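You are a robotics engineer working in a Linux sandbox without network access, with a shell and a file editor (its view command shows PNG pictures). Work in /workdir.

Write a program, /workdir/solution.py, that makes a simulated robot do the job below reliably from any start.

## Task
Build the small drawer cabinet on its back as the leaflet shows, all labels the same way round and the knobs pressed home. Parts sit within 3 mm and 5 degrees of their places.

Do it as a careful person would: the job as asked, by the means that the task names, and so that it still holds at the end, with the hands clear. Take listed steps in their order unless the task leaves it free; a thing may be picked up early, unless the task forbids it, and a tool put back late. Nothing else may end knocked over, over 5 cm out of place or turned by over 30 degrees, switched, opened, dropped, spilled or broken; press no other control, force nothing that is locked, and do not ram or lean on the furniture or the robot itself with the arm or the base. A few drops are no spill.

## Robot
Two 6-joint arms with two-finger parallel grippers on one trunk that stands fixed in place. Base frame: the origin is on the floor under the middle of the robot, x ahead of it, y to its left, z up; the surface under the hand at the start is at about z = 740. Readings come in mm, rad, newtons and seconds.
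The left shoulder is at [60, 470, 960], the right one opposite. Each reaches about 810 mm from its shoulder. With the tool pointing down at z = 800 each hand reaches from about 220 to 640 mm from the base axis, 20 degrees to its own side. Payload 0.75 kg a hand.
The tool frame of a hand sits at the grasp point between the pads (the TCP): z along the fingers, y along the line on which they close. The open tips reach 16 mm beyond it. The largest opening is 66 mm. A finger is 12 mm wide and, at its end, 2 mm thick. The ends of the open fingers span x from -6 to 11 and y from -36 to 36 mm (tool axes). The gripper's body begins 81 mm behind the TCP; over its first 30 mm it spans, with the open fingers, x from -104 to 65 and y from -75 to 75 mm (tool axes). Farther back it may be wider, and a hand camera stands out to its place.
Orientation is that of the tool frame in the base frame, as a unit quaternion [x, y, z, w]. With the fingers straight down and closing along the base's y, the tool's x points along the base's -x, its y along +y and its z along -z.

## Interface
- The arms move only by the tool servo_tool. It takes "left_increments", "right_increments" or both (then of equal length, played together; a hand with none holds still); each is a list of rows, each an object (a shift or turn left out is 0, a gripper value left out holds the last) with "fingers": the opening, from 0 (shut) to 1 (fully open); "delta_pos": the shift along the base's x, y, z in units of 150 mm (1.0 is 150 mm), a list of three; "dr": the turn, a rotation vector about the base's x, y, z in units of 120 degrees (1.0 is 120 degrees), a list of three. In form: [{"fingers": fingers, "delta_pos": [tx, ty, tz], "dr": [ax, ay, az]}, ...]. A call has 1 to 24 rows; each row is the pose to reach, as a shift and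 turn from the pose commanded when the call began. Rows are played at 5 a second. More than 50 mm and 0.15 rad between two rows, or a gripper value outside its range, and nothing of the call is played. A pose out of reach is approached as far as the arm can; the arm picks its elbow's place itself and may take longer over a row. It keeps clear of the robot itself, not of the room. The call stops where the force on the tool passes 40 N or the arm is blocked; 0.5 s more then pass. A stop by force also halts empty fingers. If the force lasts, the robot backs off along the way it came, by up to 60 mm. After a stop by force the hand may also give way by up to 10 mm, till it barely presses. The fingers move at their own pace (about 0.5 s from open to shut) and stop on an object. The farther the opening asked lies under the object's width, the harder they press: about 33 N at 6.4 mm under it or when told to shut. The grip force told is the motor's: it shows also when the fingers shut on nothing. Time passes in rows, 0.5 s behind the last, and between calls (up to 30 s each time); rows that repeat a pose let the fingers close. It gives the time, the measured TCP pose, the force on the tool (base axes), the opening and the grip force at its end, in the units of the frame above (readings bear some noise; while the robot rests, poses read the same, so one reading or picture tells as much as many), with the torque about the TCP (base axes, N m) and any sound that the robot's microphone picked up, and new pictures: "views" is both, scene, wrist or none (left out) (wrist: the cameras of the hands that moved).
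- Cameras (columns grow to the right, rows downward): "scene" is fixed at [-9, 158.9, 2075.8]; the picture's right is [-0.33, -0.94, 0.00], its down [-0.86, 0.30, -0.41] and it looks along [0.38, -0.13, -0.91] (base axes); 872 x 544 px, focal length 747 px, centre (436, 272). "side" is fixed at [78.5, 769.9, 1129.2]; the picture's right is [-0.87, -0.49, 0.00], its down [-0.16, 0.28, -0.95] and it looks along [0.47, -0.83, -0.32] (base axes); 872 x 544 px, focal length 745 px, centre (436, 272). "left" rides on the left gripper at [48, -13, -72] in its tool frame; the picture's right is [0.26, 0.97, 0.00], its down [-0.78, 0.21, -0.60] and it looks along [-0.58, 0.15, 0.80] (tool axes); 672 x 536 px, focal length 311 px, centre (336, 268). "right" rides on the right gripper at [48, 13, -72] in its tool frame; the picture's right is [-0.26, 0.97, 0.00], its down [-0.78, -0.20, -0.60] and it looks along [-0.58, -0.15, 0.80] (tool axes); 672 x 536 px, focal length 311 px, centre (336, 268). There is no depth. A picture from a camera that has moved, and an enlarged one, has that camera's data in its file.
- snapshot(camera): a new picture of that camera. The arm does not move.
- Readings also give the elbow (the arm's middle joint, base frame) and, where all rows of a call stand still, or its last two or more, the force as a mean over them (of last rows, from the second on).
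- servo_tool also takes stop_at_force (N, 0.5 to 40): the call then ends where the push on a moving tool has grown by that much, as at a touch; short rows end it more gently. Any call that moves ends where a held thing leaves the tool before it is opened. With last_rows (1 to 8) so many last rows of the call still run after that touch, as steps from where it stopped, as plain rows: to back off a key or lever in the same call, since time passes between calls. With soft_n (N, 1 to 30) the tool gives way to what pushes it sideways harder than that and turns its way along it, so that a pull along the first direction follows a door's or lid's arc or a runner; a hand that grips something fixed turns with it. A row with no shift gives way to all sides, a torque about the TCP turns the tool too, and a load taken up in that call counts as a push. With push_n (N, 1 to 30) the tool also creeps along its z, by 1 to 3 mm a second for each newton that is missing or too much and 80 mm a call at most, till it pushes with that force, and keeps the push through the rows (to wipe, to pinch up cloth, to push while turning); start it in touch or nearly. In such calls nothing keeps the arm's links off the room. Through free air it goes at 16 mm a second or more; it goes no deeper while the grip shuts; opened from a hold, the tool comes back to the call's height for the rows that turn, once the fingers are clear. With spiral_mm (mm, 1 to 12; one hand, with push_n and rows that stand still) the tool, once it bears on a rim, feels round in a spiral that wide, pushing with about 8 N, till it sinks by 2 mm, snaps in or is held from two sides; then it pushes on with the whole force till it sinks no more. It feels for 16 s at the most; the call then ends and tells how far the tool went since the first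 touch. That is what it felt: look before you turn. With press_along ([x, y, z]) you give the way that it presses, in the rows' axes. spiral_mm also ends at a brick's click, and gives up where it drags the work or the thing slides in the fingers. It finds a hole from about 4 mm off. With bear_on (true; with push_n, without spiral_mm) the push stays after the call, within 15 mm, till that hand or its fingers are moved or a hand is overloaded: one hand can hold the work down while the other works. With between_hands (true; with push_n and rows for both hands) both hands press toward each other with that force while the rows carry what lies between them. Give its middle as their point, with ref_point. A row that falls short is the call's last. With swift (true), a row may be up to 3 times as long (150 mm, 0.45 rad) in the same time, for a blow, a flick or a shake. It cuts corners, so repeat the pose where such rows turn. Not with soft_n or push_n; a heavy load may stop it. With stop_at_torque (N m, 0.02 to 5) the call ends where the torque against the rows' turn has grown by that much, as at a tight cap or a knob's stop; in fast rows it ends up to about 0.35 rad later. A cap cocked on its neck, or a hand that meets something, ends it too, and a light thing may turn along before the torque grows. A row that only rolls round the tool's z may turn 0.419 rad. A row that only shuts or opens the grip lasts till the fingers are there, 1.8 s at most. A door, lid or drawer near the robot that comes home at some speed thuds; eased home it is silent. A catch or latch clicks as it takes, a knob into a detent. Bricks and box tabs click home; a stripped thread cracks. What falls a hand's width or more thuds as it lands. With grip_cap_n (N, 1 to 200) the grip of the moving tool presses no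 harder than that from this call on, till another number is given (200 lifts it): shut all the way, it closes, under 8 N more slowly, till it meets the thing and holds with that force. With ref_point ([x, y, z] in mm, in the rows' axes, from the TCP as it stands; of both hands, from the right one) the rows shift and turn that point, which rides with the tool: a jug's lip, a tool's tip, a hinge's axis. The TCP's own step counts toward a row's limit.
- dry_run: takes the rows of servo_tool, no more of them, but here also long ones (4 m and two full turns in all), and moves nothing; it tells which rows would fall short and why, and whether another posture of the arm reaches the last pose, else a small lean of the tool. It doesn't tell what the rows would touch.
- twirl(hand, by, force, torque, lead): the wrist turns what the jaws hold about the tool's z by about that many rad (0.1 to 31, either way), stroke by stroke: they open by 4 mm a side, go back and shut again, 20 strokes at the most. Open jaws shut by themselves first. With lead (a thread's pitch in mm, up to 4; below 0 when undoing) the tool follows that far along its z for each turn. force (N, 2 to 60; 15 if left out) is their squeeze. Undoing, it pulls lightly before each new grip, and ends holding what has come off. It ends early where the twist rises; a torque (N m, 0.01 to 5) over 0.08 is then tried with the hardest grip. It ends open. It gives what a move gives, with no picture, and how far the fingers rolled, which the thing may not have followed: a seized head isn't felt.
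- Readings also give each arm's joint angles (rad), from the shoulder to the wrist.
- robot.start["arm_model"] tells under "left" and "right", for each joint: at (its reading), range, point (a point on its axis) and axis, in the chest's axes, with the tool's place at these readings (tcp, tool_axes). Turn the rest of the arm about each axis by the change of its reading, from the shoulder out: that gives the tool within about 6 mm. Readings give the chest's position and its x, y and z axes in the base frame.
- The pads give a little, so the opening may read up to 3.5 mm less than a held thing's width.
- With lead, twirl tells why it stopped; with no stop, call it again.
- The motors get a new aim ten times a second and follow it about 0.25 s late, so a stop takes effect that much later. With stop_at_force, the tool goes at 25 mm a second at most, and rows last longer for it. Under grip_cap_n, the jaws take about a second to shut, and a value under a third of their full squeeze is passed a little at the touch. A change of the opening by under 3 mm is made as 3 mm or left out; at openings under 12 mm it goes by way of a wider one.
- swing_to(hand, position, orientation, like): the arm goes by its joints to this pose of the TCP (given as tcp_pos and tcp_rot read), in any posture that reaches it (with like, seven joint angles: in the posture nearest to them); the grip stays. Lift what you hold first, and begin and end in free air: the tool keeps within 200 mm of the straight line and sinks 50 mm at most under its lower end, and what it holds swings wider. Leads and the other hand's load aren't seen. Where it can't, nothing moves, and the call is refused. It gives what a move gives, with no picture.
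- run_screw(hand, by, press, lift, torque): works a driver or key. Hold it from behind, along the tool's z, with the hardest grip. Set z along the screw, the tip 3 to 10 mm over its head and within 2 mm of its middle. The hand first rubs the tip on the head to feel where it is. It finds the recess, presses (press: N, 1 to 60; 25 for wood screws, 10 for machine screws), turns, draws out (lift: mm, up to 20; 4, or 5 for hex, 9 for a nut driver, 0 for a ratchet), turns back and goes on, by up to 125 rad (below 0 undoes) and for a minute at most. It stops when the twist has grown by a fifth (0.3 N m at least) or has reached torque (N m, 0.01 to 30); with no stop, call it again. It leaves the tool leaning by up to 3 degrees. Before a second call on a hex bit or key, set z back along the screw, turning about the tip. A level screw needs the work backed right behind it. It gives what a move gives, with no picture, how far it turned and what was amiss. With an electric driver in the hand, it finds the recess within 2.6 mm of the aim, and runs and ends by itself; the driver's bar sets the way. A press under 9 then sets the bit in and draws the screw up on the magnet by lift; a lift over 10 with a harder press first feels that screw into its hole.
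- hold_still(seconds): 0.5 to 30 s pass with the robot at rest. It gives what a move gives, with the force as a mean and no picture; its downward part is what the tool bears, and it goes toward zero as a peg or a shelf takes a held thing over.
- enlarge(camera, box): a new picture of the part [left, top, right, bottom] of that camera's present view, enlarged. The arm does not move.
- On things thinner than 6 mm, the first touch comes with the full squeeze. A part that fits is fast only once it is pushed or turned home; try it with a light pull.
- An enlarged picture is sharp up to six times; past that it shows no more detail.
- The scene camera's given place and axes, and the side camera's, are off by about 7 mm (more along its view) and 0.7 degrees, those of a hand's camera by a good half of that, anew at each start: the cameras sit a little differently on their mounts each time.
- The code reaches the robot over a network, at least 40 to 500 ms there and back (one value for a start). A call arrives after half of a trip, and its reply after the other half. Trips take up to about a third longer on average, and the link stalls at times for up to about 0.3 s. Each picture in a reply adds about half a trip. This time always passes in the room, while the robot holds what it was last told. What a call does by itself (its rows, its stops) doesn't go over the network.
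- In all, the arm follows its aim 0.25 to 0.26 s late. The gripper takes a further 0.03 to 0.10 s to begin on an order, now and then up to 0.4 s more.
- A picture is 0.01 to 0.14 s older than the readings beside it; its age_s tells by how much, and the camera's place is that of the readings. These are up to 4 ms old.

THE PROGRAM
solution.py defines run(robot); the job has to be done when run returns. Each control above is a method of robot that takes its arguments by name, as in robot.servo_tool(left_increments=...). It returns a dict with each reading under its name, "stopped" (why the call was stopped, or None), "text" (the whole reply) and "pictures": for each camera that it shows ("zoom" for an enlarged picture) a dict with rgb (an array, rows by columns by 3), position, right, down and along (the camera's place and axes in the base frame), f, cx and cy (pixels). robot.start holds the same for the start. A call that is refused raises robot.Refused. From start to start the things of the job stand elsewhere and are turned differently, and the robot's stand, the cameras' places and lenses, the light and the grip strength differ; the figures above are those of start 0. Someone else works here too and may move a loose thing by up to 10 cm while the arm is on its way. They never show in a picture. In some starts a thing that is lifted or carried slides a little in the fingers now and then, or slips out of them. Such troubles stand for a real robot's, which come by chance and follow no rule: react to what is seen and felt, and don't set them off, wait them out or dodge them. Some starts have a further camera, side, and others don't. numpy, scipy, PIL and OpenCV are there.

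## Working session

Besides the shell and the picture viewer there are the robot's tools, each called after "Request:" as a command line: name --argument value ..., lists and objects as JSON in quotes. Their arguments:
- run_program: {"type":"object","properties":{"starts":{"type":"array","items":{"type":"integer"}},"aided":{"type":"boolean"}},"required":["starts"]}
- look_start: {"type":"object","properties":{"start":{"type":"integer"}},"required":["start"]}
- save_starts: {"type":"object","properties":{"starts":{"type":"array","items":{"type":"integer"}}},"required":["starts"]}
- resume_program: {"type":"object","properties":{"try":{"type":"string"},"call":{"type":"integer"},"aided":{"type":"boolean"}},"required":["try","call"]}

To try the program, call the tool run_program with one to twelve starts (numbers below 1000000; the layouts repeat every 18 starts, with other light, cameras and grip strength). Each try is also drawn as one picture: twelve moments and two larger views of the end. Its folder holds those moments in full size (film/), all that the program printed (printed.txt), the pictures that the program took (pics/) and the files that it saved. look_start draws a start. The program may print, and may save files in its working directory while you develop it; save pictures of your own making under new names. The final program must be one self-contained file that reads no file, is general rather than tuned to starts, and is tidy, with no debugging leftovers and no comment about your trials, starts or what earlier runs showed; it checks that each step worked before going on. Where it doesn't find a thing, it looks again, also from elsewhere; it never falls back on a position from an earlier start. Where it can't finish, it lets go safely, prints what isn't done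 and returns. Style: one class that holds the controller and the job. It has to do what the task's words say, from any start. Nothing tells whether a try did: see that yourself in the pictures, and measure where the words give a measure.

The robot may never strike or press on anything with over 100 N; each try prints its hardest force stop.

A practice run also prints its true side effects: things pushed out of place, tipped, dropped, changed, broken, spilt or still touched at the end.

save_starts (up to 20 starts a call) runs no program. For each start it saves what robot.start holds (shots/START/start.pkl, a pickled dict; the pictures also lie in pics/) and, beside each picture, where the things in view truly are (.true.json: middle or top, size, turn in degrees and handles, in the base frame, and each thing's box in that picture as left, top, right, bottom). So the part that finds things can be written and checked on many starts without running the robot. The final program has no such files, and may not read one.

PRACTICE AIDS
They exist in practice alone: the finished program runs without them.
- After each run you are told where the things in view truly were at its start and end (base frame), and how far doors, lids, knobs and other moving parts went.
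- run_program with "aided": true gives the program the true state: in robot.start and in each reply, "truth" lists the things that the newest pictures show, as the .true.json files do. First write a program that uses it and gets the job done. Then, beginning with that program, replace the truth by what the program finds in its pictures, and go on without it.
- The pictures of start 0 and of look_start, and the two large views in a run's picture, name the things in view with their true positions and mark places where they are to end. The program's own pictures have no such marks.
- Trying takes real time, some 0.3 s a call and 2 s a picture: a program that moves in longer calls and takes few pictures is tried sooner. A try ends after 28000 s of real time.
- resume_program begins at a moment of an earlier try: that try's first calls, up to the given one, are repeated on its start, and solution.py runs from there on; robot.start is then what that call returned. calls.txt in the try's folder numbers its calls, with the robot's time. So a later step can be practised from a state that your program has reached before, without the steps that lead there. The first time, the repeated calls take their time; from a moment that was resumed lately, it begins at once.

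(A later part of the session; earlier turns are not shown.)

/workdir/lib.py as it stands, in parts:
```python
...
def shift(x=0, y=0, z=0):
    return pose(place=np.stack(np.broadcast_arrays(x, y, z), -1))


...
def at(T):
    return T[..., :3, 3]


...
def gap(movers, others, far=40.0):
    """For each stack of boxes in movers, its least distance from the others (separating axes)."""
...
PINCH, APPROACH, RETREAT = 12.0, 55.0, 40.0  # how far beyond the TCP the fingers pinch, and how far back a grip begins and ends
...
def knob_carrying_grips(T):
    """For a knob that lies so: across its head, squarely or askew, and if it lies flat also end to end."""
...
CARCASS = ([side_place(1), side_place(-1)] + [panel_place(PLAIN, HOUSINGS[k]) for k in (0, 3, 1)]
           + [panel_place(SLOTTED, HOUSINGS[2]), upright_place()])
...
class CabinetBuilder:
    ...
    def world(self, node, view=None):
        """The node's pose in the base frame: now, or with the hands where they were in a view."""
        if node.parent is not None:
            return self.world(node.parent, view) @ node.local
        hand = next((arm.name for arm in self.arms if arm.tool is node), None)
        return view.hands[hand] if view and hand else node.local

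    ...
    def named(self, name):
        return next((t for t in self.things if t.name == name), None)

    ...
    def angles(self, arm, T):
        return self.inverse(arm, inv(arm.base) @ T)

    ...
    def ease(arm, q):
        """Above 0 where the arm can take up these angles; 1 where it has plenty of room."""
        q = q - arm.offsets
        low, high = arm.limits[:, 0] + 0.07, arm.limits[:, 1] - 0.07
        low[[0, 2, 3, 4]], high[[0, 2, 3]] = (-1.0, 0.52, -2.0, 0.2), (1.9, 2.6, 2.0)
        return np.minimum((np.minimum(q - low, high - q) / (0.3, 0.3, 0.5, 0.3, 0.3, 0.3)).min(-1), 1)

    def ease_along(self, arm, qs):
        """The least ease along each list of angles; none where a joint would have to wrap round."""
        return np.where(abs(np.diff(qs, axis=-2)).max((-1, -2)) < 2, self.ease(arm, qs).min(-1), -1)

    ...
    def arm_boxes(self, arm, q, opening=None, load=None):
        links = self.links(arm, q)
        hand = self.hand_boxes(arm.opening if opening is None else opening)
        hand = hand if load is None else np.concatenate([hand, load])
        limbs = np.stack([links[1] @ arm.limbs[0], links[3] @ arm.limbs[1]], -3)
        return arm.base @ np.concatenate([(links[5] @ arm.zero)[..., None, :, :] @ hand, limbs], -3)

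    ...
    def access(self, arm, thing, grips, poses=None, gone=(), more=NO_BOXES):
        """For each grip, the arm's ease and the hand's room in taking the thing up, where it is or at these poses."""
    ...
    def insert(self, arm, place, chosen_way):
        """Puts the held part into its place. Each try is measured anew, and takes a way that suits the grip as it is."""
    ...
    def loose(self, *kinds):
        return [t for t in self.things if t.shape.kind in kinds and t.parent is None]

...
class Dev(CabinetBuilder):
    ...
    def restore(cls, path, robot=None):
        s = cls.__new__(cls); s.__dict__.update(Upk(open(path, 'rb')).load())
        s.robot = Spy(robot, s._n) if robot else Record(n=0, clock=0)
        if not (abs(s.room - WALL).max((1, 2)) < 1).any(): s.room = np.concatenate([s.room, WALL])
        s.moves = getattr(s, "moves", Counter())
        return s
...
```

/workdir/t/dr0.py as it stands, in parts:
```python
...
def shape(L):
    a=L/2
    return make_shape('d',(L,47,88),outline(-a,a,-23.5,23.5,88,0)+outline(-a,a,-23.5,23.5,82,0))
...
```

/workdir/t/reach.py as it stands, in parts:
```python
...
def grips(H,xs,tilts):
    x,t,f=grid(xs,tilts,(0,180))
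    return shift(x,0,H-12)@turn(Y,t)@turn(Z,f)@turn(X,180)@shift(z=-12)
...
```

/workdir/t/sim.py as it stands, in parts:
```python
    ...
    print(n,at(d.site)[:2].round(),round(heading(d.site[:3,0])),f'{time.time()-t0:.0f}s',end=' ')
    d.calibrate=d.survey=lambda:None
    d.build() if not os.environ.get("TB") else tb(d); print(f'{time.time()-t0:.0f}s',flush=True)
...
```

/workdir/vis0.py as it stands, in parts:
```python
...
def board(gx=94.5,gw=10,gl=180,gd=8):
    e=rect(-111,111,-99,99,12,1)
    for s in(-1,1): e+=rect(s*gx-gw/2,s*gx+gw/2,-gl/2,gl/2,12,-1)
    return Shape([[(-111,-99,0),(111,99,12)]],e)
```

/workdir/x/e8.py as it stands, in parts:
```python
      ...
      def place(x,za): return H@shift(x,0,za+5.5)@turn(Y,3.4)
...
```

```bash
cd /workdir && (mkdir -p t/w8 t/w10; cd t/w8; TB=1 python ../sim.py 8 > /dev/null 2>&1 & cd ../w10;  TB=1 python ../sim.py 10 >/dev/null 2>&1; wait); ls t/w8 t/w10; cat > t/g8.py <<'EOF'
import sys; sys.path.insert(0,'/workdir')
from lib import *
def why(d,arm,k,G,poses=None):
    T=d.world(k); qs=d.angles(arm,T@G.takes); e0=d.ease(arm,qs); e1=d.ease(arm,d.angles(arm,T@G.takes@shift(z=-APPROACH))); e2=d.ease(arm,d.angles(arm,shift(z=40)@T@G.takes))
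    e=np.minimum(e0,np.minimum(e1,e2)); ok=e>0
    print(arm.name,'reach',ok.sum(),'of',len(ok),e.max().round(2),'access',(d.access(arm,k,G)[0]>0).sum())
    if ok.any():
      for o in d.things:
        g=gap(d.arm_boxes(arm,qs[ok],G.opening),d.world(o)@o.shape.hull)
        if o is not k and g.min()<1.5: print('     ',o.name,(g<1.5).sum(),g.max().round(1))
if __name__=='__main__':
  d=Dev.restore('t/w8/ck_simfail.pkl'); k,=d.loose('knob'); print(k.local.round(2), d.named('leaflet').local.round(2))
  for G in knob_carrying_grips(k.local):
    for arm in d.arms: why(d,arm,k,G)
  d=Dev.restore('t/w10/ck_simfail.pkl'); k,=d.loose('side'); print(k.local.round(2),[(t.name,at(t.local).round()) for t in d.things if t.shape.kind not in('knob','drawer')],d.table_edge); place=[p for p in CARCASS[:2] if p is not d.done[0]][0]
  for arm in d.arms:
    why(d,arm,k,place.grips); ways=d.board.local@np.array([w.poses for w in place.ways])
    e=d.ease_along(arm,d.angles(arm,ways[:,None]@place.grips.holds[:,None])); print(at(ways[0,-1]).round(),(e>0).sum(1),np.minimum(e,d.access(arm,k,place.grips)[0]).max(1))
EOF
python t/g8.py
```

```text
t/w10:
ck_simfail.pkl

t/w8:
ck_simfail.pklTraceback (most recent call last):
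  File "/workdir/t/g8.py", line 12, in <module>
    d=Dev.restore('t/w8/ck_simfail.pkl'); k,=d.loose('knob'); print(k.local.round(2), d.named('leaflet').local.round(2))
  File "/workdir/lib.py", line 2082, in restore
    s = cls.__new__(cls); s.__dict__.update(Upk(open(path, 'rb')).load())
                                            ~~~~~~~~~~~~~~~~~~~~~~~~~~^^
EOFError: Ran out of input
```

```bash
cd /workdir && sed -i "s/d.calibrate=d.survey=lambda:None/Sim.calibrate=Sim.survey=lambda s:None/" t/sim.py; (cd t/w8; TB=1 python ../sim.py 8 > /dev/null 2>&1 & cd ../w10;  TB=1 python ../sim.py 10 >/dev/null 2>&1; wait); ls -la t/w8 t/w10 | grep ck; sleep 20; python t/g8.py
```

```text
-rw-r--r-- 1 agent agent 281456 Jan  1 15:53 ck_simfail.pkl
-rw-r--r-- 1 agent agent 326710 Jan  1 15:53 ck_simfail.pkl
[[   0.17    0.81    0.56  600.75]
 [  -0.24    0.58   -0.78 -119.63]
 [  -0.96    0.      0.29  744.19]
 [   0.      0.      0.      1.  ]] [[  0.86   0.14   0.49 685.35]
 [ -0.12   0.99  -0.06  33.46]
 [ -0.5   -0.01   0.87 740.16]
 [  0.     0.     0.     1.  ]]
left reach 0 of 96 -0.74 access 0
right reach 0 of 96 -0.3 access 0
left reach 0 of 14 -0.75 access 0
right reach 4 of 14 0.63 access 0
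      tray 1 5.8
[[  1.     0.01   0.01 526.34]
 [ -0.01   1.    -0.   143.76]
 [ -0.01   0.     1.   747.85]
 [  0.     0.     0.     1.  ]] [('board', array([406., -34., 740.])), ('rack', array([527., 216., 741.])), ('plain panel', array([526., 108., 748.])), ('side', array([526., 144., 748.])), ('slotted panel', array([526., 180., 749.])), ('plain panel', array([527., 216., 749.])), ('upright', array([527., 252., 749.])), ('side', array([-96.,   0.,   4.])), ('plain panel', array([528., 325., 749.])), ('leaflet', array([ 745., -145.,  742.])), ('tray', array([ 508., -364.,  740.]))] 304.0
left reach 365 of 684 1.0 access 218
      plain panel 144 9.1
      slotted panel 147 9.1
[ 406. -129.  743.] [0 0 0 0] [-0.58 -0.58 -0.58 -0.58]
right reach 0 of 684 -0.64 access 0
[ 406. -129.  743.] [484 604 560 636] [-1. -1. -1. -1.]
```

```bash
cd /workdir && ls && wc -l p/*.py devkit.py && ls runs | tail -20 && cat mk.sh && cat x/full.py
```

```text
__pycache__
an1.py
an10.py
an11.py
an12.py
an13.py
an14.py
an15.py
an1b.py
an2.py
an3.py
an4.py
an5.py
an6.py
an7.py
an8.py
an9.py
dev0.py
devkit.py
kin0.py
lib.py
lib0.py
mk.sh
mont.py
p
pics
rows.pkl
runs
shots
solution.py
start0
t
tr.py
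v
vis0.py
vis1.py
x
   138 p/a_geom.py
   344 p/b_kit.py
   316 p/c_arm.py
   228 p/d_see.py
   343 p/e_find.py
   332 p/f_hand.py
   320 p/g_job.py
     3 p/z_run.py
   161 devkit.py
  2185 total
039_start2
039_start4
039_start6
039_start8
040_start0
040_start10
040_start12
040_start14
040_start8
041_start14
042_start14
043_start14
044_start14
045_start14
046_start11
046_start16
046_start32
046_start5
046_start7
046_start9
#!/bin/bash
# mk.sh [experiment file] [resume checkpoint]: builds lib.py (offline) and solution.py
cd /workdir
cat p/[a-y]_*.py devkit.py > lib.py
if [ -z "$1" ]; then cat p/[a-z]_*.py > solution.py; else cat lib.py "$1" > solution.py; fi
if [ -n "$2" ]; then echo "RESUME = '/workdir/$2'" >> solution.py; python -c "
from lib import *
print('resume at call', Dev.restore('$2')._n)"; fi
python -m py_compile solution.py
def experiment(d):
    d.build()
```

```bash
cd /workdir && cat p/a_geom.py p/b_kit.py
```

```text
"""Builds the small drawer cabinet on its back with two arms and their hand cameras.

Lengths are in mm. A pose is a 4 x 4 matrix, and a box is the matrix that maps the cube
[-1, 1]^3 onto it. Most helpers take whole stacks of them.
"""
from collections import Counter
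from itertools import product
from types import SimpleNamespace as Record

import cv2
import numpy as np
from scipy.optimize import least_squares, linear_sum_assignment
from scipy.spatial.transform import Rotation

X, Y, Z = np.eye(3)
CUBE = np.array([(x, y, z) for x in (-1, 1) for y in (-1, 1) for z in (-1, 1)], float)
NO_BOXES = np.zeros((0, 4, 4))


# ---------------------------------------------------------------------------- geometry

def pose(axes=np.eye(3), place=np.zeros(3)):
    T = np.zeros(np.broadcast_shapes(np.shape(axes)[:-2], np.shape(place)[:-1]) + (4, 4))
    T[..., :3, :3], T[..., :3, 3], T[..., 3, 3] = axes, place, 1
    return T


def spin(vector):
    vector = np.asarray(vector, float)
    return Rotation.from_rotvec(vector.reshape(-1, 3)).as_matrix().reshape(vector.shape + (3,))


def unspin(axes):
    return Rotation.from_matrix(axes.reshape(-1, 3, 3)).as_rotvec().reshape(axes.shape[:-1])


def shift(x=0, y=0, z=0):
    return pose(place=np.stack(np.broadcast_arrays(x, y, z), -1))


def turn(axis, degrees):
    return pose(spin(np.radians(degrees)[..., None] * axis))


def flat(x, y, z, degrees):
    return shift(x, y, z) @ turn(Z, degrees)


def twist(six):
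    return pose(spin(six[..., 3:]), six[..., :3])


def untwist(T):
    return np.concatenate([T[..., :3, 3], unspin(T[..., :3, :3])], -1)


def inv(T):
    back = np.swapaxes(T[..., :3, :3], -1, -2)
    return pose(back, -(back @ T[..., :3, 3:])[..., 0])


def apply(T, points):
    return np.atleast_2d(points) @ np.swapaxes(T[..., :3, :3], -1, -2) + T[..., None, :3, 3]


def at(T):
    return T[..., :3, 3]


def heading(vector):
    return np.degrees(np.arctan2(vector[..., 1], vector[..., 0]))


def tilt(T):
    return np.degrees(np.arccos(np.clip(T[..., 2, 2], -1, 1)))


def wrap(degrees, period=360):
    return (degrees + period / 2) % period - period / 2


def norm(vector):
    return np.linalg.norm(vector, axis=-1)


def grid(*ranges):
    return [a.ravel() for a in np.meshgrid(*ranges, indexing="ij")]


def between(A, B, share):
    """The poses at these shares of the straight way from A to B."""
    share = np.asarray(share, float)[..., None]
    return pose(A[:3, :3] @ spin(share * unspin(A[:3, :3].T @ B[:3, :3])), at(A) + share * (at(B) - at(A)))


def boxes(*spans):
    """Boxes from rows of x0, x1, y0, y1, z0, z1."""
    spans = np.reshape(spans, (-1, 3, 2)).astype(float)
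    return pose(np.eye(3) * np.ptp(spans, axis=2)[:, None] / 2, spans.mean(2))


def grown(some, margin):
    some = some.copy()
    some[..., :3, :3] *= 1 + margin / np.linalg.norm(some[..., :3, :3], axis=-2, keepdims=True)
    return some


def gap(movers, others, far=40.0):
    """For each stack of boxes in movers, its least distance from the others (separating axes)."""
    if len(movers) > 250:
        return np.concatenate([gap(movers[k:k + 250], others, far) for k in range(0, len(movers), 250)])
    out = np.full(len(movers), far)
    a, b = np.linalg.norm(movers[..., :3, :3], axis=-2), np.linalg.norm(others[:, :3, :3], axis=-2)
    axes = others[:, :3, :3] / b[:, None]
    offsets = np.einsum("pnmi,mij->pnmj", at(movers)[:, :, None] - at(others), axes, optimize=True)
    p, n, m = np.nonzero(norm(np.maximum(abs(offsets) - b, 0)) - norm(a)[..., None] < far)
    a, b, t = a[p, n], b[m], offsets[p, n, m]
    R = np.swapaxes(axes[m], 1, 2) @ (movers[p, n, :3, :3] / a[:, None])
    S, i, j = abs(R), [1, 2, 0], [2, 0, 1]
    faces = abs(t) - b - (S * a[:, None]).sum(2)
    own_faces = abs((R * t[..., None]).sum(1)) - a - (S * b[..., None]).sum(1)
    crossed = (abs(t[:, j, None] * R[:, i] - t[:, i, None] * R[:, j]) - 0.05
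               - b[:, i, None] * S[:, j] - b[:, j, None] * S[:, i]
               - a[:, None, i] * S[..., j] - a[:, None, j] * S[..., i]) / np.sqrt(np.maximum(1 - R * R, 1e-6))
    np.minimum.at(out, p, np.hstack([faces, own_faces, crossed.reshape(-1, 9)]).max(1))
    return out


def hidden(eye, points, screens):
    """Which points lie in or behind any of the boxes, seen from the eye."""
    back = np.linalg.inv(screens)
    origin = apply(back, eye[None]).astype(np.float32)
    rays = ((points - eye) @ np.swapaxes(back[:, :3, :3], 1, 2) + 1e-9).astype(np.float32)
    middle, half = -origin / rays, 1 / abs(rays)
    enter, leave = (middle - half).max(2), (middle + half).min(2)
    return ((enter < leave) & (enter > 0) & (enter < 1)).any(0)


# ---------------------------------------------------------------------------- the kit
# A part's frame has its origin in the middle of its underside and x along its length.

TABLE = 740.0
BOARD_TOP, GROOVE_FLOOR, CARCASS_TOP = 12.0, 4.0, 100.0
GROOVE_X, HOUSINGS = 95.5, (-81.0, -27.0, 27.0, 81.0)
RACK_FLOOR, RACK_SLOTS = 8.0, 36.0 * np.arange(-3, 4)
TRAY_TOP, TRAY_HOLES = 12.0, np.array([(-128, y, 12.0) for y in range(-100, 101, 50)])
# A knob from its peg's tip upward, in round slices: bottom, top, radius.
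KNOB_SLICES = np.array([(0, 6, 3.6), (6, 7.3, 6.4), (7.3, 13, 5.1), (13, 15, 7.2), (15, 22.3, 9), (22.3, 24, 8)])
KNOB_PROFILE = np.array([(0, 3.4), (0.7, 3.95), (5.99, 3.95), (6, 6.45), (11.4, 5.1), (15.2, 9), (21.4, 9), (23.1, 8), (24, 5.1)])
NO_SIDE = np.zeros(3)


def outline(x0, x1, y0, y1, z, bright=1):
    """The edges of a level rectangle, each with the side on which the picture is brighter."""
    return [((x0, y0, z), (x1, y0, z), bright * Y), ((x0, y1, z), (x1, y1, z), -bright * Y),
            ((x0, y0, z), (x0, y1, z), bright * X), ((x1, y0, z), (x1, y1, z), -bright * X)]


def posts(xs, ys, z0, z1):
    return [((x, y, z0), (x, y, z1), NO_SIDE) for x in xs for y in ys]


def make_shape(kind, size, edges, solid=None, marks=(), step=3.0):
    """A part's hull, the boxes that hide things, points along its edges, and telling bright-dark pairs."""
    hull = boxes((-size[0] / 2, size[0] / 2, -size[1] / 2, size[1] / 2, 0, size[2]))
    rows = []
    for a, b, bright in edges:
        a, b = np.array(a, float), np.array(b, float)
        count = max(1, int(norm(b - a) / step))
        rows += [(a + (b - a) * (k + 0.5) / count, (b - a) / norm(b - a), bright) for k in range(count)]
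    points, along, bright = np.swapaxes(rows, 0, 1)
    return Record(kind=kind, size=np.array(size, float), hull=hull, points=points, along=along, bright=bright,
                  solid=grown(hull if solid is None else boxes(*solid), -0.12),
                  marks=np.array(marks or [(NO_SIDE, NO_SIDE)], float))


def corners(shape, T, scale=1):
    """The corners of a part's hull at these poses; every second one is a top corner."""
    return apply(T @ shape.hull[0], CUBE * scale)


def board_shape():
    edges = outline(-111, 111, -99, 99, BOARD_TOP)
    for x in (-GROOVE_X, GROOVE_X):
        edges += outline(x - 4.8, x + 4.8, -89.3, 89.3, BOARD_TOP, -1)
    return make_shape("board", (222, 198, BOARD_TOP), edges, step=4.0)


def side_shape():
    """The housings face +y."""
    ends = [-89] + [x + d for x in HOUSINGS for d in (-3.3, 3.3)] + [89]
    front, _, *short = outline(-89, 89, -4.5, 4.5, 96)
    edges = [front] + short + posts((-89, 89), (-4.5, 4.5), 0, 96) + outline(-89, 89, -4.5, 4.5, 0, 0)[:2]
    solid = [(-89, 89, -4.5, 1.5, 0, 96)]
    for x0, x1 in zip(ends[::2], ends[1::2]):
        solid.append((x0, x1, -4.5, 4.5, 0, 96))
        edges.append(((x0, 4.5, 96), (x1, 4.5, 96), -Y))
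    for x in HOUSINGS:
        back, _, *cheeks = outline(x - 3.3, x + 3.3, 1.5, 4.5, 96, -1)
        edges += [back] + cheeks + posts((x - 3.3, x + 3.3), (4.5,), 0, 96)
    marks = [((x + s * 5.6, 3, 96), (x + s, 3, 96)) for x in HOUSINGS for s in (-1, 1)]
    return make_shape("side", (178, 9, 96), edges, solid, marks)


def panel_shape(kind, length, slot=None, marks=()):
    a = length / 2
    edges = posts((-a, a), (-3, 3), 0, 88) + outline(-a, a, -3, 3, 0, 0)[:2]
    if slot is None:
        return make_shape(kind, (length, 6, 88), edges + outline(-a, a, -3, 3, 88))
    edges += posts((-3.3, 3.3), (-3, 3), *slot) + outline(-3.3, 3.3, -3, 3, 44, 0)[:2]
    for x0, x1 in [(-a, -3.3), (3.3, a)] if slot[1] == 88 else [(-a, a)]:
        edges += outline(x0, x1, -3, 3, 88)
    solid = [(-a, -3.3, -3, 3, 0, 88), (3.3, a, -3, 3, 0, 88), (-a, a, -3, 3, 44 - slot[0], 88 - slot[0])]
    return make_shape(kind, (length, 6, 88), edges, solid, marks)


def ring(radius, z, bright, count=12):
    """The edges of a level circle; bright is 1 where its inside is the brighter side."""
    rim = apply(turn(Z, np.arange(count + 1) * 360 / count), X)[:, 0] * radius / np.cos(np.pi / count)
    return [(a + z * Z, b + z * Z, -bright * (a + b)) for a, b in zip(rim, rim[1:])]


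def drawer_shape(length):
    """It stands on its back with the coloured front on top; the label lies toward -y, the open side toward +y."""
    a = length / 2
    edges = (outline(-a, a, -23.5, 23.5, 88, 0) + outline(-a, a, -23.5, 23.5, 82, 0) + outline(-a, a, -23.5, 21.5, 0, 0)
             + posts((-a, a), (-23.5, 21.5), 0, 82) + outline(-22, 22, -20.5, -11.5, 88) + ring(4, 88, 0)
             + posts((4 - a, a - 4), (21.5,), 5, 82) + outline(4 - a, a - 4, 0, 21.5, 5, 0)[1:2])
    solid = [(-a, a, -23.5, 23.5, 82, 88), (-a, a, -23.5, -19.5, 0, 88), (-a, a, -23.5, 21.5, 0, 5),
             (-a, 4 - a, -23.5, 21.5, 0, 88), (a - 4, a, -23.5, 21.5, 0, 88)]
    shape = make_shape("drawer", (length, 47, 88), edges, solid)
    xs, ys, zs = np.linspace(8 - a, a - 8, int(a / 6)), (-15, -5, 5, 15), range(12, 80, 12)
    shape.painted = np.vstack([np.transpose(g) for g in (
        grid(xs, ys[1:], (82, 88)), grid(xs, (-23.5, 23.5), 85), grid((-a, a), ys, 85))])
    shape.bare = np.vstack([np.transpose(g) for g in (
        grid(xs, (-23.5, -19.5), zs), grid(xs, ys, (0, 5)), grid((-a, 4 - a, a - 4, a), ys, zs))])
    return shape


def knob_shape():
    """It stands on the tip of its peg. Its edges depend on the view."""
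    solid = [(-r * a, r * a, -r * b, r * b, low, high) for low, high, r in ((0.7, 6, 3.9), (6, 15, 5), (15.2, 21.4, 9))
             for a, b in ((0.92, 0.38), (0.7, 0.7), (0.38, 0.92))]
    return make_shape("knob", (18, 18, 24), ring(9, 20, 0), solid)


def knob_outline(eye):
    """The points of a knob that lie on its outline as seen from this place in its frame."""
    z, angle = grid(np.union1d(KNOB_PROFILE[:, 0], np.arange(0, 24, 0.8)), np.arange(0, 360, 4) + heading(eye))
    outward = apply(turn(Z, angle), X)[:, 0]
    points = outward * np.interp(z, *KNOB_PROFILE.T)[:, None] + z[:, None] * Z
    rays, steps = (points - eye) / norm(points - eye)[:, None], np.arange(-5, 5.1, 0.25)
    lines = points[:, None] + rays[:, None] * (steps * abs(steps))[:, None]
    grazing = np.nonzero((np.interp(lines[..., 2], *KNOB_PROFILE.T, 0, 0) - norm(lines[..., :2])).max(1) < 0.015)[0]
    some = grazing[np.unique(np.cross(rays[grazing], eye) // 0.6, axis=0, return_index=True)[1]]
    return Record(points=points[some], along=np.cross(Z, outward[some]), bright=0 * outward[some])


def knob_resting(degrees):
    """The pose of a knob whose head rests over the origin, its axis so many degrees from upright."""
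    T = turn(Y, degrees) @ shift(z=-18)
    return shift(z=-apply(T, KNOB_PROFILE @ (Z, X))[..., 2].min(-1)) @ T


BOARD, SIDE = board_shape(), side_shape()
PLAIN = panel_shape("plain panel", 187)
SLOTTED = panel_shape("slotted panel", 187, (44, 88),
                      [((s * 7, y, 88), (s * 1.5, y, 88)) for s in (-1, 1) for y in (-1, 1)])
UPRIGHT = panel_shape("upright", 101, (0, 44),
                      [((s * 45, 0, 88), (s * x, 0, 88)) for s in (-1, 1) for x in (56, 65, 75, 85)])
RACK = make_shape("rack", (200, 250, 30), outline(-100, 100, -125, 125, RACK_FLOOR, 0),
                  [(-100, 100, -125, 125, 0, RACK_FLOOR), (-45, 45, -125, 125, 0, 30)])
TRAY = make_shape("tray", (300, 250, TRAY_TOP), outline(-150, 150, -125, 125, TRAY_TOP, 0), step=5.0)
LEAFLET = make_shape("leaflet", (4, 420, 297), posts((0,), (-210, 210), 0, 297) + outline(0, 1, -210, 210, 0, 0)[2:3])
DRAWER, WIDE_DRAWER = drawer_shape(87), drawer_shape(181)
FRONT = make_shape("label and hole", (1, 1, 1), outline(-22, 22, -20.2, -11.2, 88.35, 0) + ring(4.27, 88, -1, 40), step=1.0)
KNOB = knob_shape()
CABINET = boxes((-111, 111, -99, 99, 0, CARCASS_TOP + 18))
KNOB_LYING = knob_resting(73)
# The drawers as the leaflet places them: name, shape, x and y on the board.
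DRAWERS = [("wide", WIDE_DRAWER, 0, -54), ("green", DRAWER, -47, 0), ("blue", DRAWER, 47, 0),
           ("red", DRAWER, -47, 54), ("yellow", DRAWER, 47, 54)]
# Colours, counted from the table's: ranges of log red/green, log blue/green and log green.
TINTS = {"table": [(-0.12, 0.1, -0.13, 0.1, -1.2, 0.6)],
         "wide": [(0.06, 0.23, 0.07, 0.32, -0.4, 9), (0.06, 0.36, 0.02, 0.32, 0.25, 9)],
         "green": [(-9, -0.1, -9, -0.08, -9, 9)],
         "blue": [(-9, 0.1, 0.34, 9, -9, 9)],
         "red": [(0.75, 9, -0.3, 0.3, -9, 9)],
         "yellow": [(0.15, 0.6, -9, -0.34, 0.12, 9), (0.15, 0.7, -9, -0.9, -9, 9)],
         "tray": [(0.3, 0.75, -0.45, 0.02, -1.5, 0.05)],
         "wood": [(0.18, 0.55, -0.35, 0.1, -0.15, 9)],
         "paper": [(0.12, 0.36, -0.03, 0.2, 0.15, 9)]}


# ---------------------------------------------------------------------------- the robot

JOINTS = [0, 1, 3, 4, 5, 6]
# What each joint lags by (rad): a fixed part, and a part for each mm that the wrist is held out.
SAG = np.array([(0, 3.1, -8, 0, -1, 0), (0, -0.0475, 0, 0, 0, 0)]) * 1e-3
FRICTION = np.array([(2.2, 0, 5.8, 2, 2.4, 2), (0, 0.029, 0, 0, 0, 0)]) * 1e-3
STIFFNESS = np.array([43, 265, 227, 10, 37, 10]) * 1e3  # N mm for each rad of lag
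OFFSET_SPREAD = (0.015, 0.012, 0.012, 0.04, 0.025, 0.045)  # how far the joints may be off their readings, rad
TIP, FULL_OPENING = 16.0, 66.0
PALM = boxes((-19, 21, -76, 76, -96, -70), (-36, 34, -76, 76, -99, -93), (-39, 26, -23, 23, -132, -86),
             (-114, -39, -23, 23, -139, -92), (20, 68, -28, 28, -95, -68), (-36, 36, -36, 36, -215, -130))
# A finger in slices: x0, x1, how far its inner and outer faces stand from the opening, z0, z1.
FINGER = np.array([(-3.5, 9.5, 0, 4.5, 10, 16), (-7, 12, 0.5, 7.5, 4, 10), (-10, 14, 1, 11, -4, 4),
                   (-13, 18, 2, 16, -14, -4), (-19, 23, 3, 21, -28, -14), (-26, 31, 4, 27, -70, -28)])
ROBOT_BODY = boxes((-200, 180, -640, 640, 700, 835), (-60, 150, 380, 560, 835, 910),
                   (-60, 150, -560, -380, 835, 910), (-200, 60, -120, 120, 835, 1700))
WALL = boxes((-400, 1000, -800, -605, 700, 1700))  # the table's right end stands at a wall


def fingertip_shape():
    """The outline of the fully open fingertips, as a hand's camera sees it."""
    edges = []
    for mirror in (1, 1, 1), (1, -1, 1):
        a, b, c, d, e = np.array([(11.5, 42.85, 0), (8.26, 36, 16.1), (8.26, 32.8, 16.1), (-1.2, 32.8, 16.1),
                                  (-7.16, 34.45, 0)]) * mirror
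        edges += [(a, b, X), (c, d, -Y * mirror), (d, e, -Y * mirror)]
    return make_shape("fingertips", (1, 1, 1), edges, step=1.0)


FINGERTIPS = fingertip_shape()
PINCH, APPROACH, RETREAT = 12.0, 55.0, 40.0  # how far beyond the TCP the fingers pinch, and how far back a grip begins and ends


def pinches(xs, leans, heights, width, opening, near=35, tolerance=1.5, sink=0.0, cants=(0,)):
    """Tool poses that close across a part's y from above and lean along its length: as they take it, and as they hold it.

    The hand settles within the tolerance when it is near, and then goes lower than the pose by the sink.
    It may come canted crosswise by some degrees; the part then tips into line as the fingers shut.
    """
    x, lean, half_turn, height, cant = grid(xs, leans, (0, 180), heights, cants)
    holds = shift(x, 0, height) @ turn(Y, lean) @ turn(Z, half_turn) @ turn(X, 180) @ shift(-3.5, 0, -PINCH)
    return Record(holds=holds, takes=shift(z=height) @ turn(X, cant) @ shift(z=-height) @ holds,
                  width=width, opening=opening, near=near, tolerance=tolerance, sink=sink,
                  cost=(x / 70) ** 2 + (lean / 55) ** 2 + abs(cant) / 6 + (height - height[0]) / 12,
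                  few=(x * lean >= 0) & np.isin(abs(x), (0, max(xs))) & (lean % 10 == 0) & (height == height[0]))


def reframed(grips, *frames, costs=0, alike=False):
    """The same grips in each of these frames. A part that is alike in all of them is held the same way."""
    frames = np.reshape(frames, (-1, 1, 4, 4))
    holds = np.broadcast_to(np.eye(4), frames.shape) @ grips.holds if alike else frames @ grips.holds
    return Record(**{**vars(grips), "holds": holds.reshape(-1, 4, 4), "takes": (frames @ grips.takes).reshape(-1, 4, 4),
                     "cost": (np.broadcast_to(costs, len(frames))[:, None] + grips.cost).ravel()})


def chosen(grips, some):
    return Record(**{**vars(grips), "holds": grips.holds[some], "takes": grips.takes[some], "cost": grips.cost[some]})


# The board is held by a rim beside a groove. Where the hand lacks room, it leans over the board.
BOARD_GRIPS = [reframed(pinches(range(-70, 71, 10), (-25, -15, 0, 15, 25), 0, 10.7, 17.5, 12, 0.7),
                        turn(Z, np.array([90, -90])) @ shift(0, 105.2, BOARD_TOP - 0.5 - lean / 20) @ turn(X, lean))
               for lean in (0, 8, 14)]
STANDING_KNOB_GRIPS = reframed(pinches([0], (-30, -15, 0, 15, 30), 19, 18, 32, 30, 0.7),
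                               turn(Z, np.arange(0, 180, 30)), alike=True)
LYING_KNOB_GRIPS = pinches([0], (-27, -35, -43), 19.5, 18, 30, 30, 0.7, sink=1.0)


def knob_carrying_grips(T):
    """For a knob that lies so: across its head, squarely or askew, and if it lies flat also end to end."""
    level = inv(knob_resting(tilt(T)))
    head = pinches((0, 2), range(-60, 46, 15), 9, 18, 27, 30, 0.7, sink=2.0)
    ends = pinches([0], range(-30, 31, 10), 7.5, 24, 36, 30, 0.7, sink=4.5)
    return [reframed(head, level @ turn(Z, np.array([-25, 0, 25])), costs=(1, 0, 1)),
            reframed(ends, level @ flat(-5.7, 0, 0, 90), costs=0.5)][:1 + int(tilt(T) < 95)]


def drawer_carrying_grips(shape):
    """Across the front or the back, through the open side round an end wall, and canted across the front."""
    a, wall = shape.size[0] / 2, pose(np.column_stack([Z, X, Y]), 44 * Z)
    return [reframed(pinches((15 - a, 0, a - 15), range(-60, 61, 10), 72, 47, 64), np.eye(4), shift(z=88) @ turn(Y, 180)),
            reframed(pinches((-20, -10, 0), range(-60, 61, 10), 4, 4, 22), shift(2 - a) @ wall, shift(a - 2) @ wall),
            pinches((20 - a, 0, a - 20), range(-30, 31, 15), 79, 47, 65, cants=(-14, 14))]


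# ---------------------------------------------------------------------------- the leaflet's steps
# The fits are tighter than the arms are exact. So a part goes in with one bottom corner first, is pressed
# lightly against the walls at that corner, and only then is set straight.

def leaning(corner, steps):
    """Poses of a part, counted from its place, that lead with one bottom corner.

    A step holds how far the part dips toward that corner lengthwise and crosswise (degrees), the corner's
    shift outward, lengthwise and crosswise, and upward (mm), and its push outward and downward (N).
    The crosswise dip turns about the height given with the corner.
    """
    (sx, sy), (pitch, roll, x, y, z) = np.sign(corner[:2]), np.transpose(steps)[:5]
    end, flank = shift(corner[0]), shift(0, *corner[1:])
    return shift(sx * x, sy * y, z) @ flank @ turn(X, -sy * roll) @ inv(flank) @ end @ turn(Y, sx * pitch) @ inv(end)


def askew(signs, steps):
    """Poses of a panel, counted from its place, from the crosswise shifts of both ends, and lengthwise and up."""
    (sx, sy), (a, b, x, z) = signs, np.transpose(steps)
    return flat(sx * x, sy * (a + b) / 2, z, sx * sy * np.degrees(np.arcsin((a - b) / PLAIN.size[0])))


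def corner_place(name, shape, grips, homes, steps, corner=None, signs=((1, 1), (1, -1), (-1, 1), (-1, -1)), costs=0.0):
    leads = np.c_[signs, np.ones(len(signs))] * (corner or shape.size * (0.5, 0.5, 0))
    ways = [Record(home=home, corner=lead, poses=home @ leaning(lead, steps)) for home in homes for lead in leads]
    return Record(name=name, shape=shape, grips=grips, ways=ways, costs=costs, steps=np.array(steps),
                  leeway=np.full(len(steps), 6.0))


def side_place(sign):
    steps = [(4, 14, -5, -4, 20, 0, 0, 0), (4, 14, -5, -4, 4, 0, 0, 0), (4, 14, 0, 0, 3, 0.6, 0.6, 0.3),
             (4, 0, 0, 0, 0, 0.7, 0.4, 0.3), (0, 0, 0, 0, -1, 0.5, 0, 0.7), (0, 0, 0, 0, -1, 0, 0, 1.2)]
    return corner_place("side", SIDE, pinches(range(-40, 41, 10), range(-45, 46, 5), (72, 82), 9, 24, 40),
                        [flat(sign * GROOVE_X, 0, GROOVE_FLOOR, sign * 90)], steps)


def panel_place(shape, y):
    """A panel goes down askew between the sides, then swings straight so that its ends latch into the housings."""
    ahead = 3 if abs(y) > 50 else 20
    steps = [(ahead, ahead - 64, 0, 100), (ahead, ahead - 64, 0, 74), (3, -42, 3, 74), (-1, -42, 3, 74), (0, -8, 0, 74),
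             (0, 5, 0, 74), (0, -5, 0, 74), (5, 0, 0, 74), (-5, 0, 0, 74), (0, 0, 0, 74), (0, 0, 0, -1.5)]
    homes = [(flat(0, y, BOARD_TOP, angle), np.sign(y) * sign) for angle, sign in ((0, 1), (180, -1))]
    ways = [Record(home=home, poses=home @ askew((end, sign), steps)) for home, sign in homes for end in (1, -1)]
    xs = [x for x in range(-40, 41, 10) if shape is PLAIN or abs(x) > 15]
    return Record(name=shape.kind, shape=shape, grips=pinches(xs, range(-45, 46, 5), (64, 74), 6, 20, 40), ways=ways, costs=0.0)


def upright_place():
    steps = [(10, 10, -5, -3, 100, 0, 0, 0), (10, 10, -5, -3, 84, 0, 0, 0), (10, 10, -0.2, -3, 84, 0.7, 0, 0),
             (8, 10, -1.2, -3, 76, 0.5, 0, 1), (4, 10, -0.5, -3, 74, 0.3, 0, 1), (0, 10, 0, -3, 66, 0, 0, 0),
             (0, 10, 0, -3, 50, 0, 0, 0), (0, 10, 0, -3, 43.4, 0, 0, 0), (0, 10, 0, 0, 42.5, 0, 0.8, 1),
             (0, 5, 0, 0, 41, 0, 0.8, 1), (0, 0, 0, 0, 36, 0, 0.3, 1), (0, 0, 0, 0, -1, 0, 0, 0.5)]
    return corner_place("upright", UPRIGHT, pinches(range(-35, 36, 5), range(-45, 46, 5), (64, 74), 6, 20, 40),
                        [flat(0, HOUSINGS[2], BOARD_TOP, angle) for angle in (90, -90)], steps, (50.5, 3, 44))


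def drawer_place(colour, shape, x, y):
    """The fingers stay above the carcass: the drawer slides down the last bit by itself."""
    dip = np.degrees(np.arcsin(12 / shape.size[0]))
    steps = [(dip, 14, -5, -4, 100, 0, 0, 0), (dip, 14, -5, -4, 82, 0, 0, 0), (dip, 14, 0, -4, 82, 0.7, 0, 0),
             (0, 14, 0, -4, 82, 0.7, 0, 0), (0, 14, 0, 0, 82, 0.2, 0.7, 0), (0, 0, 0, 0, 81, 0, 0.7, 0.3),
             (0, 0, 0, 0, 70, 0, 0.3, 0.5), (0, 0, 0, 0, 28.5, 0, 0.5, 0)]
    return corner_place(colour + " drawer", shape, pinches(range(-20, 21, 10), range(-35, 36, 5), 68, 47, 62),
                        [shift(x, y, BOARD_TOP)], steps, signs=((1, -1), (-1, -1)), costs=(0.5 * (x > 0), 0.5 * (x < 0)))


def knob_place(colour, x, y):
    """A knob dips only toward a finger: any other way, it would roll between the pads."""
    steps = [(0, 25, 0, -1.8, 17, 0, 0, 0), (0, 25, 0, -1.8, 3.5, 0, 0, 0), (0, 25, 0, -1.4, 3.5, 0, 0, 1.2),
             (0, 25, 0, 0, 3, 0, 0.55, 1.4), (0, 10, 0, 0, 3, 0, 0.35, 1.2), (0, 0, 0, 0, 2, 0, 0, 1.2),
             (0, 0, 0, 0, -1, 0, 0, 1.0)]
    homes = flat(x, y, BOARD_TOP + 82, np.arange(0, 360, 15))
    place = corner_place("knob", KNOB, STANDING_KNOB_GRIPS, homes, steps, (0, 3.5, 0), [(0, 1)])
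    place.drawer, place.leeway[5] = colour + " drawer", 2.3
    return place


CARCASS = ([side_place(1), side_place(-1)] + [panel_place(PLAIN, HOUSINGS[k]) for k in (0, 3, 1)]
           + [panel_place(SLOTTED, HOUSINGS[2]), upright_place()])
CELLS = [drawer_place(*row) for row in DRAWERS]
HOLES = [knob_place(colour, x, y) for colour, _, x, y in DRAWERS]

# Where the right hand's camera looks for drawers and knobs, first and then further, and where they are sought.
TRAY_SIDE = [(340, -120), (350, -300), (480, -420), (500, -290), (640, -320), (570, -180)]
WHOLE_TABLE = [(340, -480), (620, -480), (450, -150), (330, 0), (560, -40), (680, -230)]
LOOSE_AREA = (230, 780, -590, 120)

# Rounds of an edge fit: search width (px), number of guesses, their spread, shrinking tolerances (px).
FINE = [(4, 1, 0.0, (2, 1.5, 1.5)), (4, 1, 0.0, (1.5, 1.5))]
NEAR = [(12, 40, 0.7, (5, 4, 3, 2, 2))] + FINE
WIDE = [(40, 150, 1.0, (12, 8, 6, 4, 3, 3)), (10, 30, 0.2, (4, 3, 2, 2))] + FINE


def freedom(mm, rad, up=None, tilt=None):
    """How far a pose may be off: three shifts and three turns in its own axes."""
    tilt = rad if tilt is None else tilt
    return np.array([mm, mm, mm if up is None else up, tilt, tilt, rad], float)


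class Setback(Exception):
    """A step did not work out."""
```

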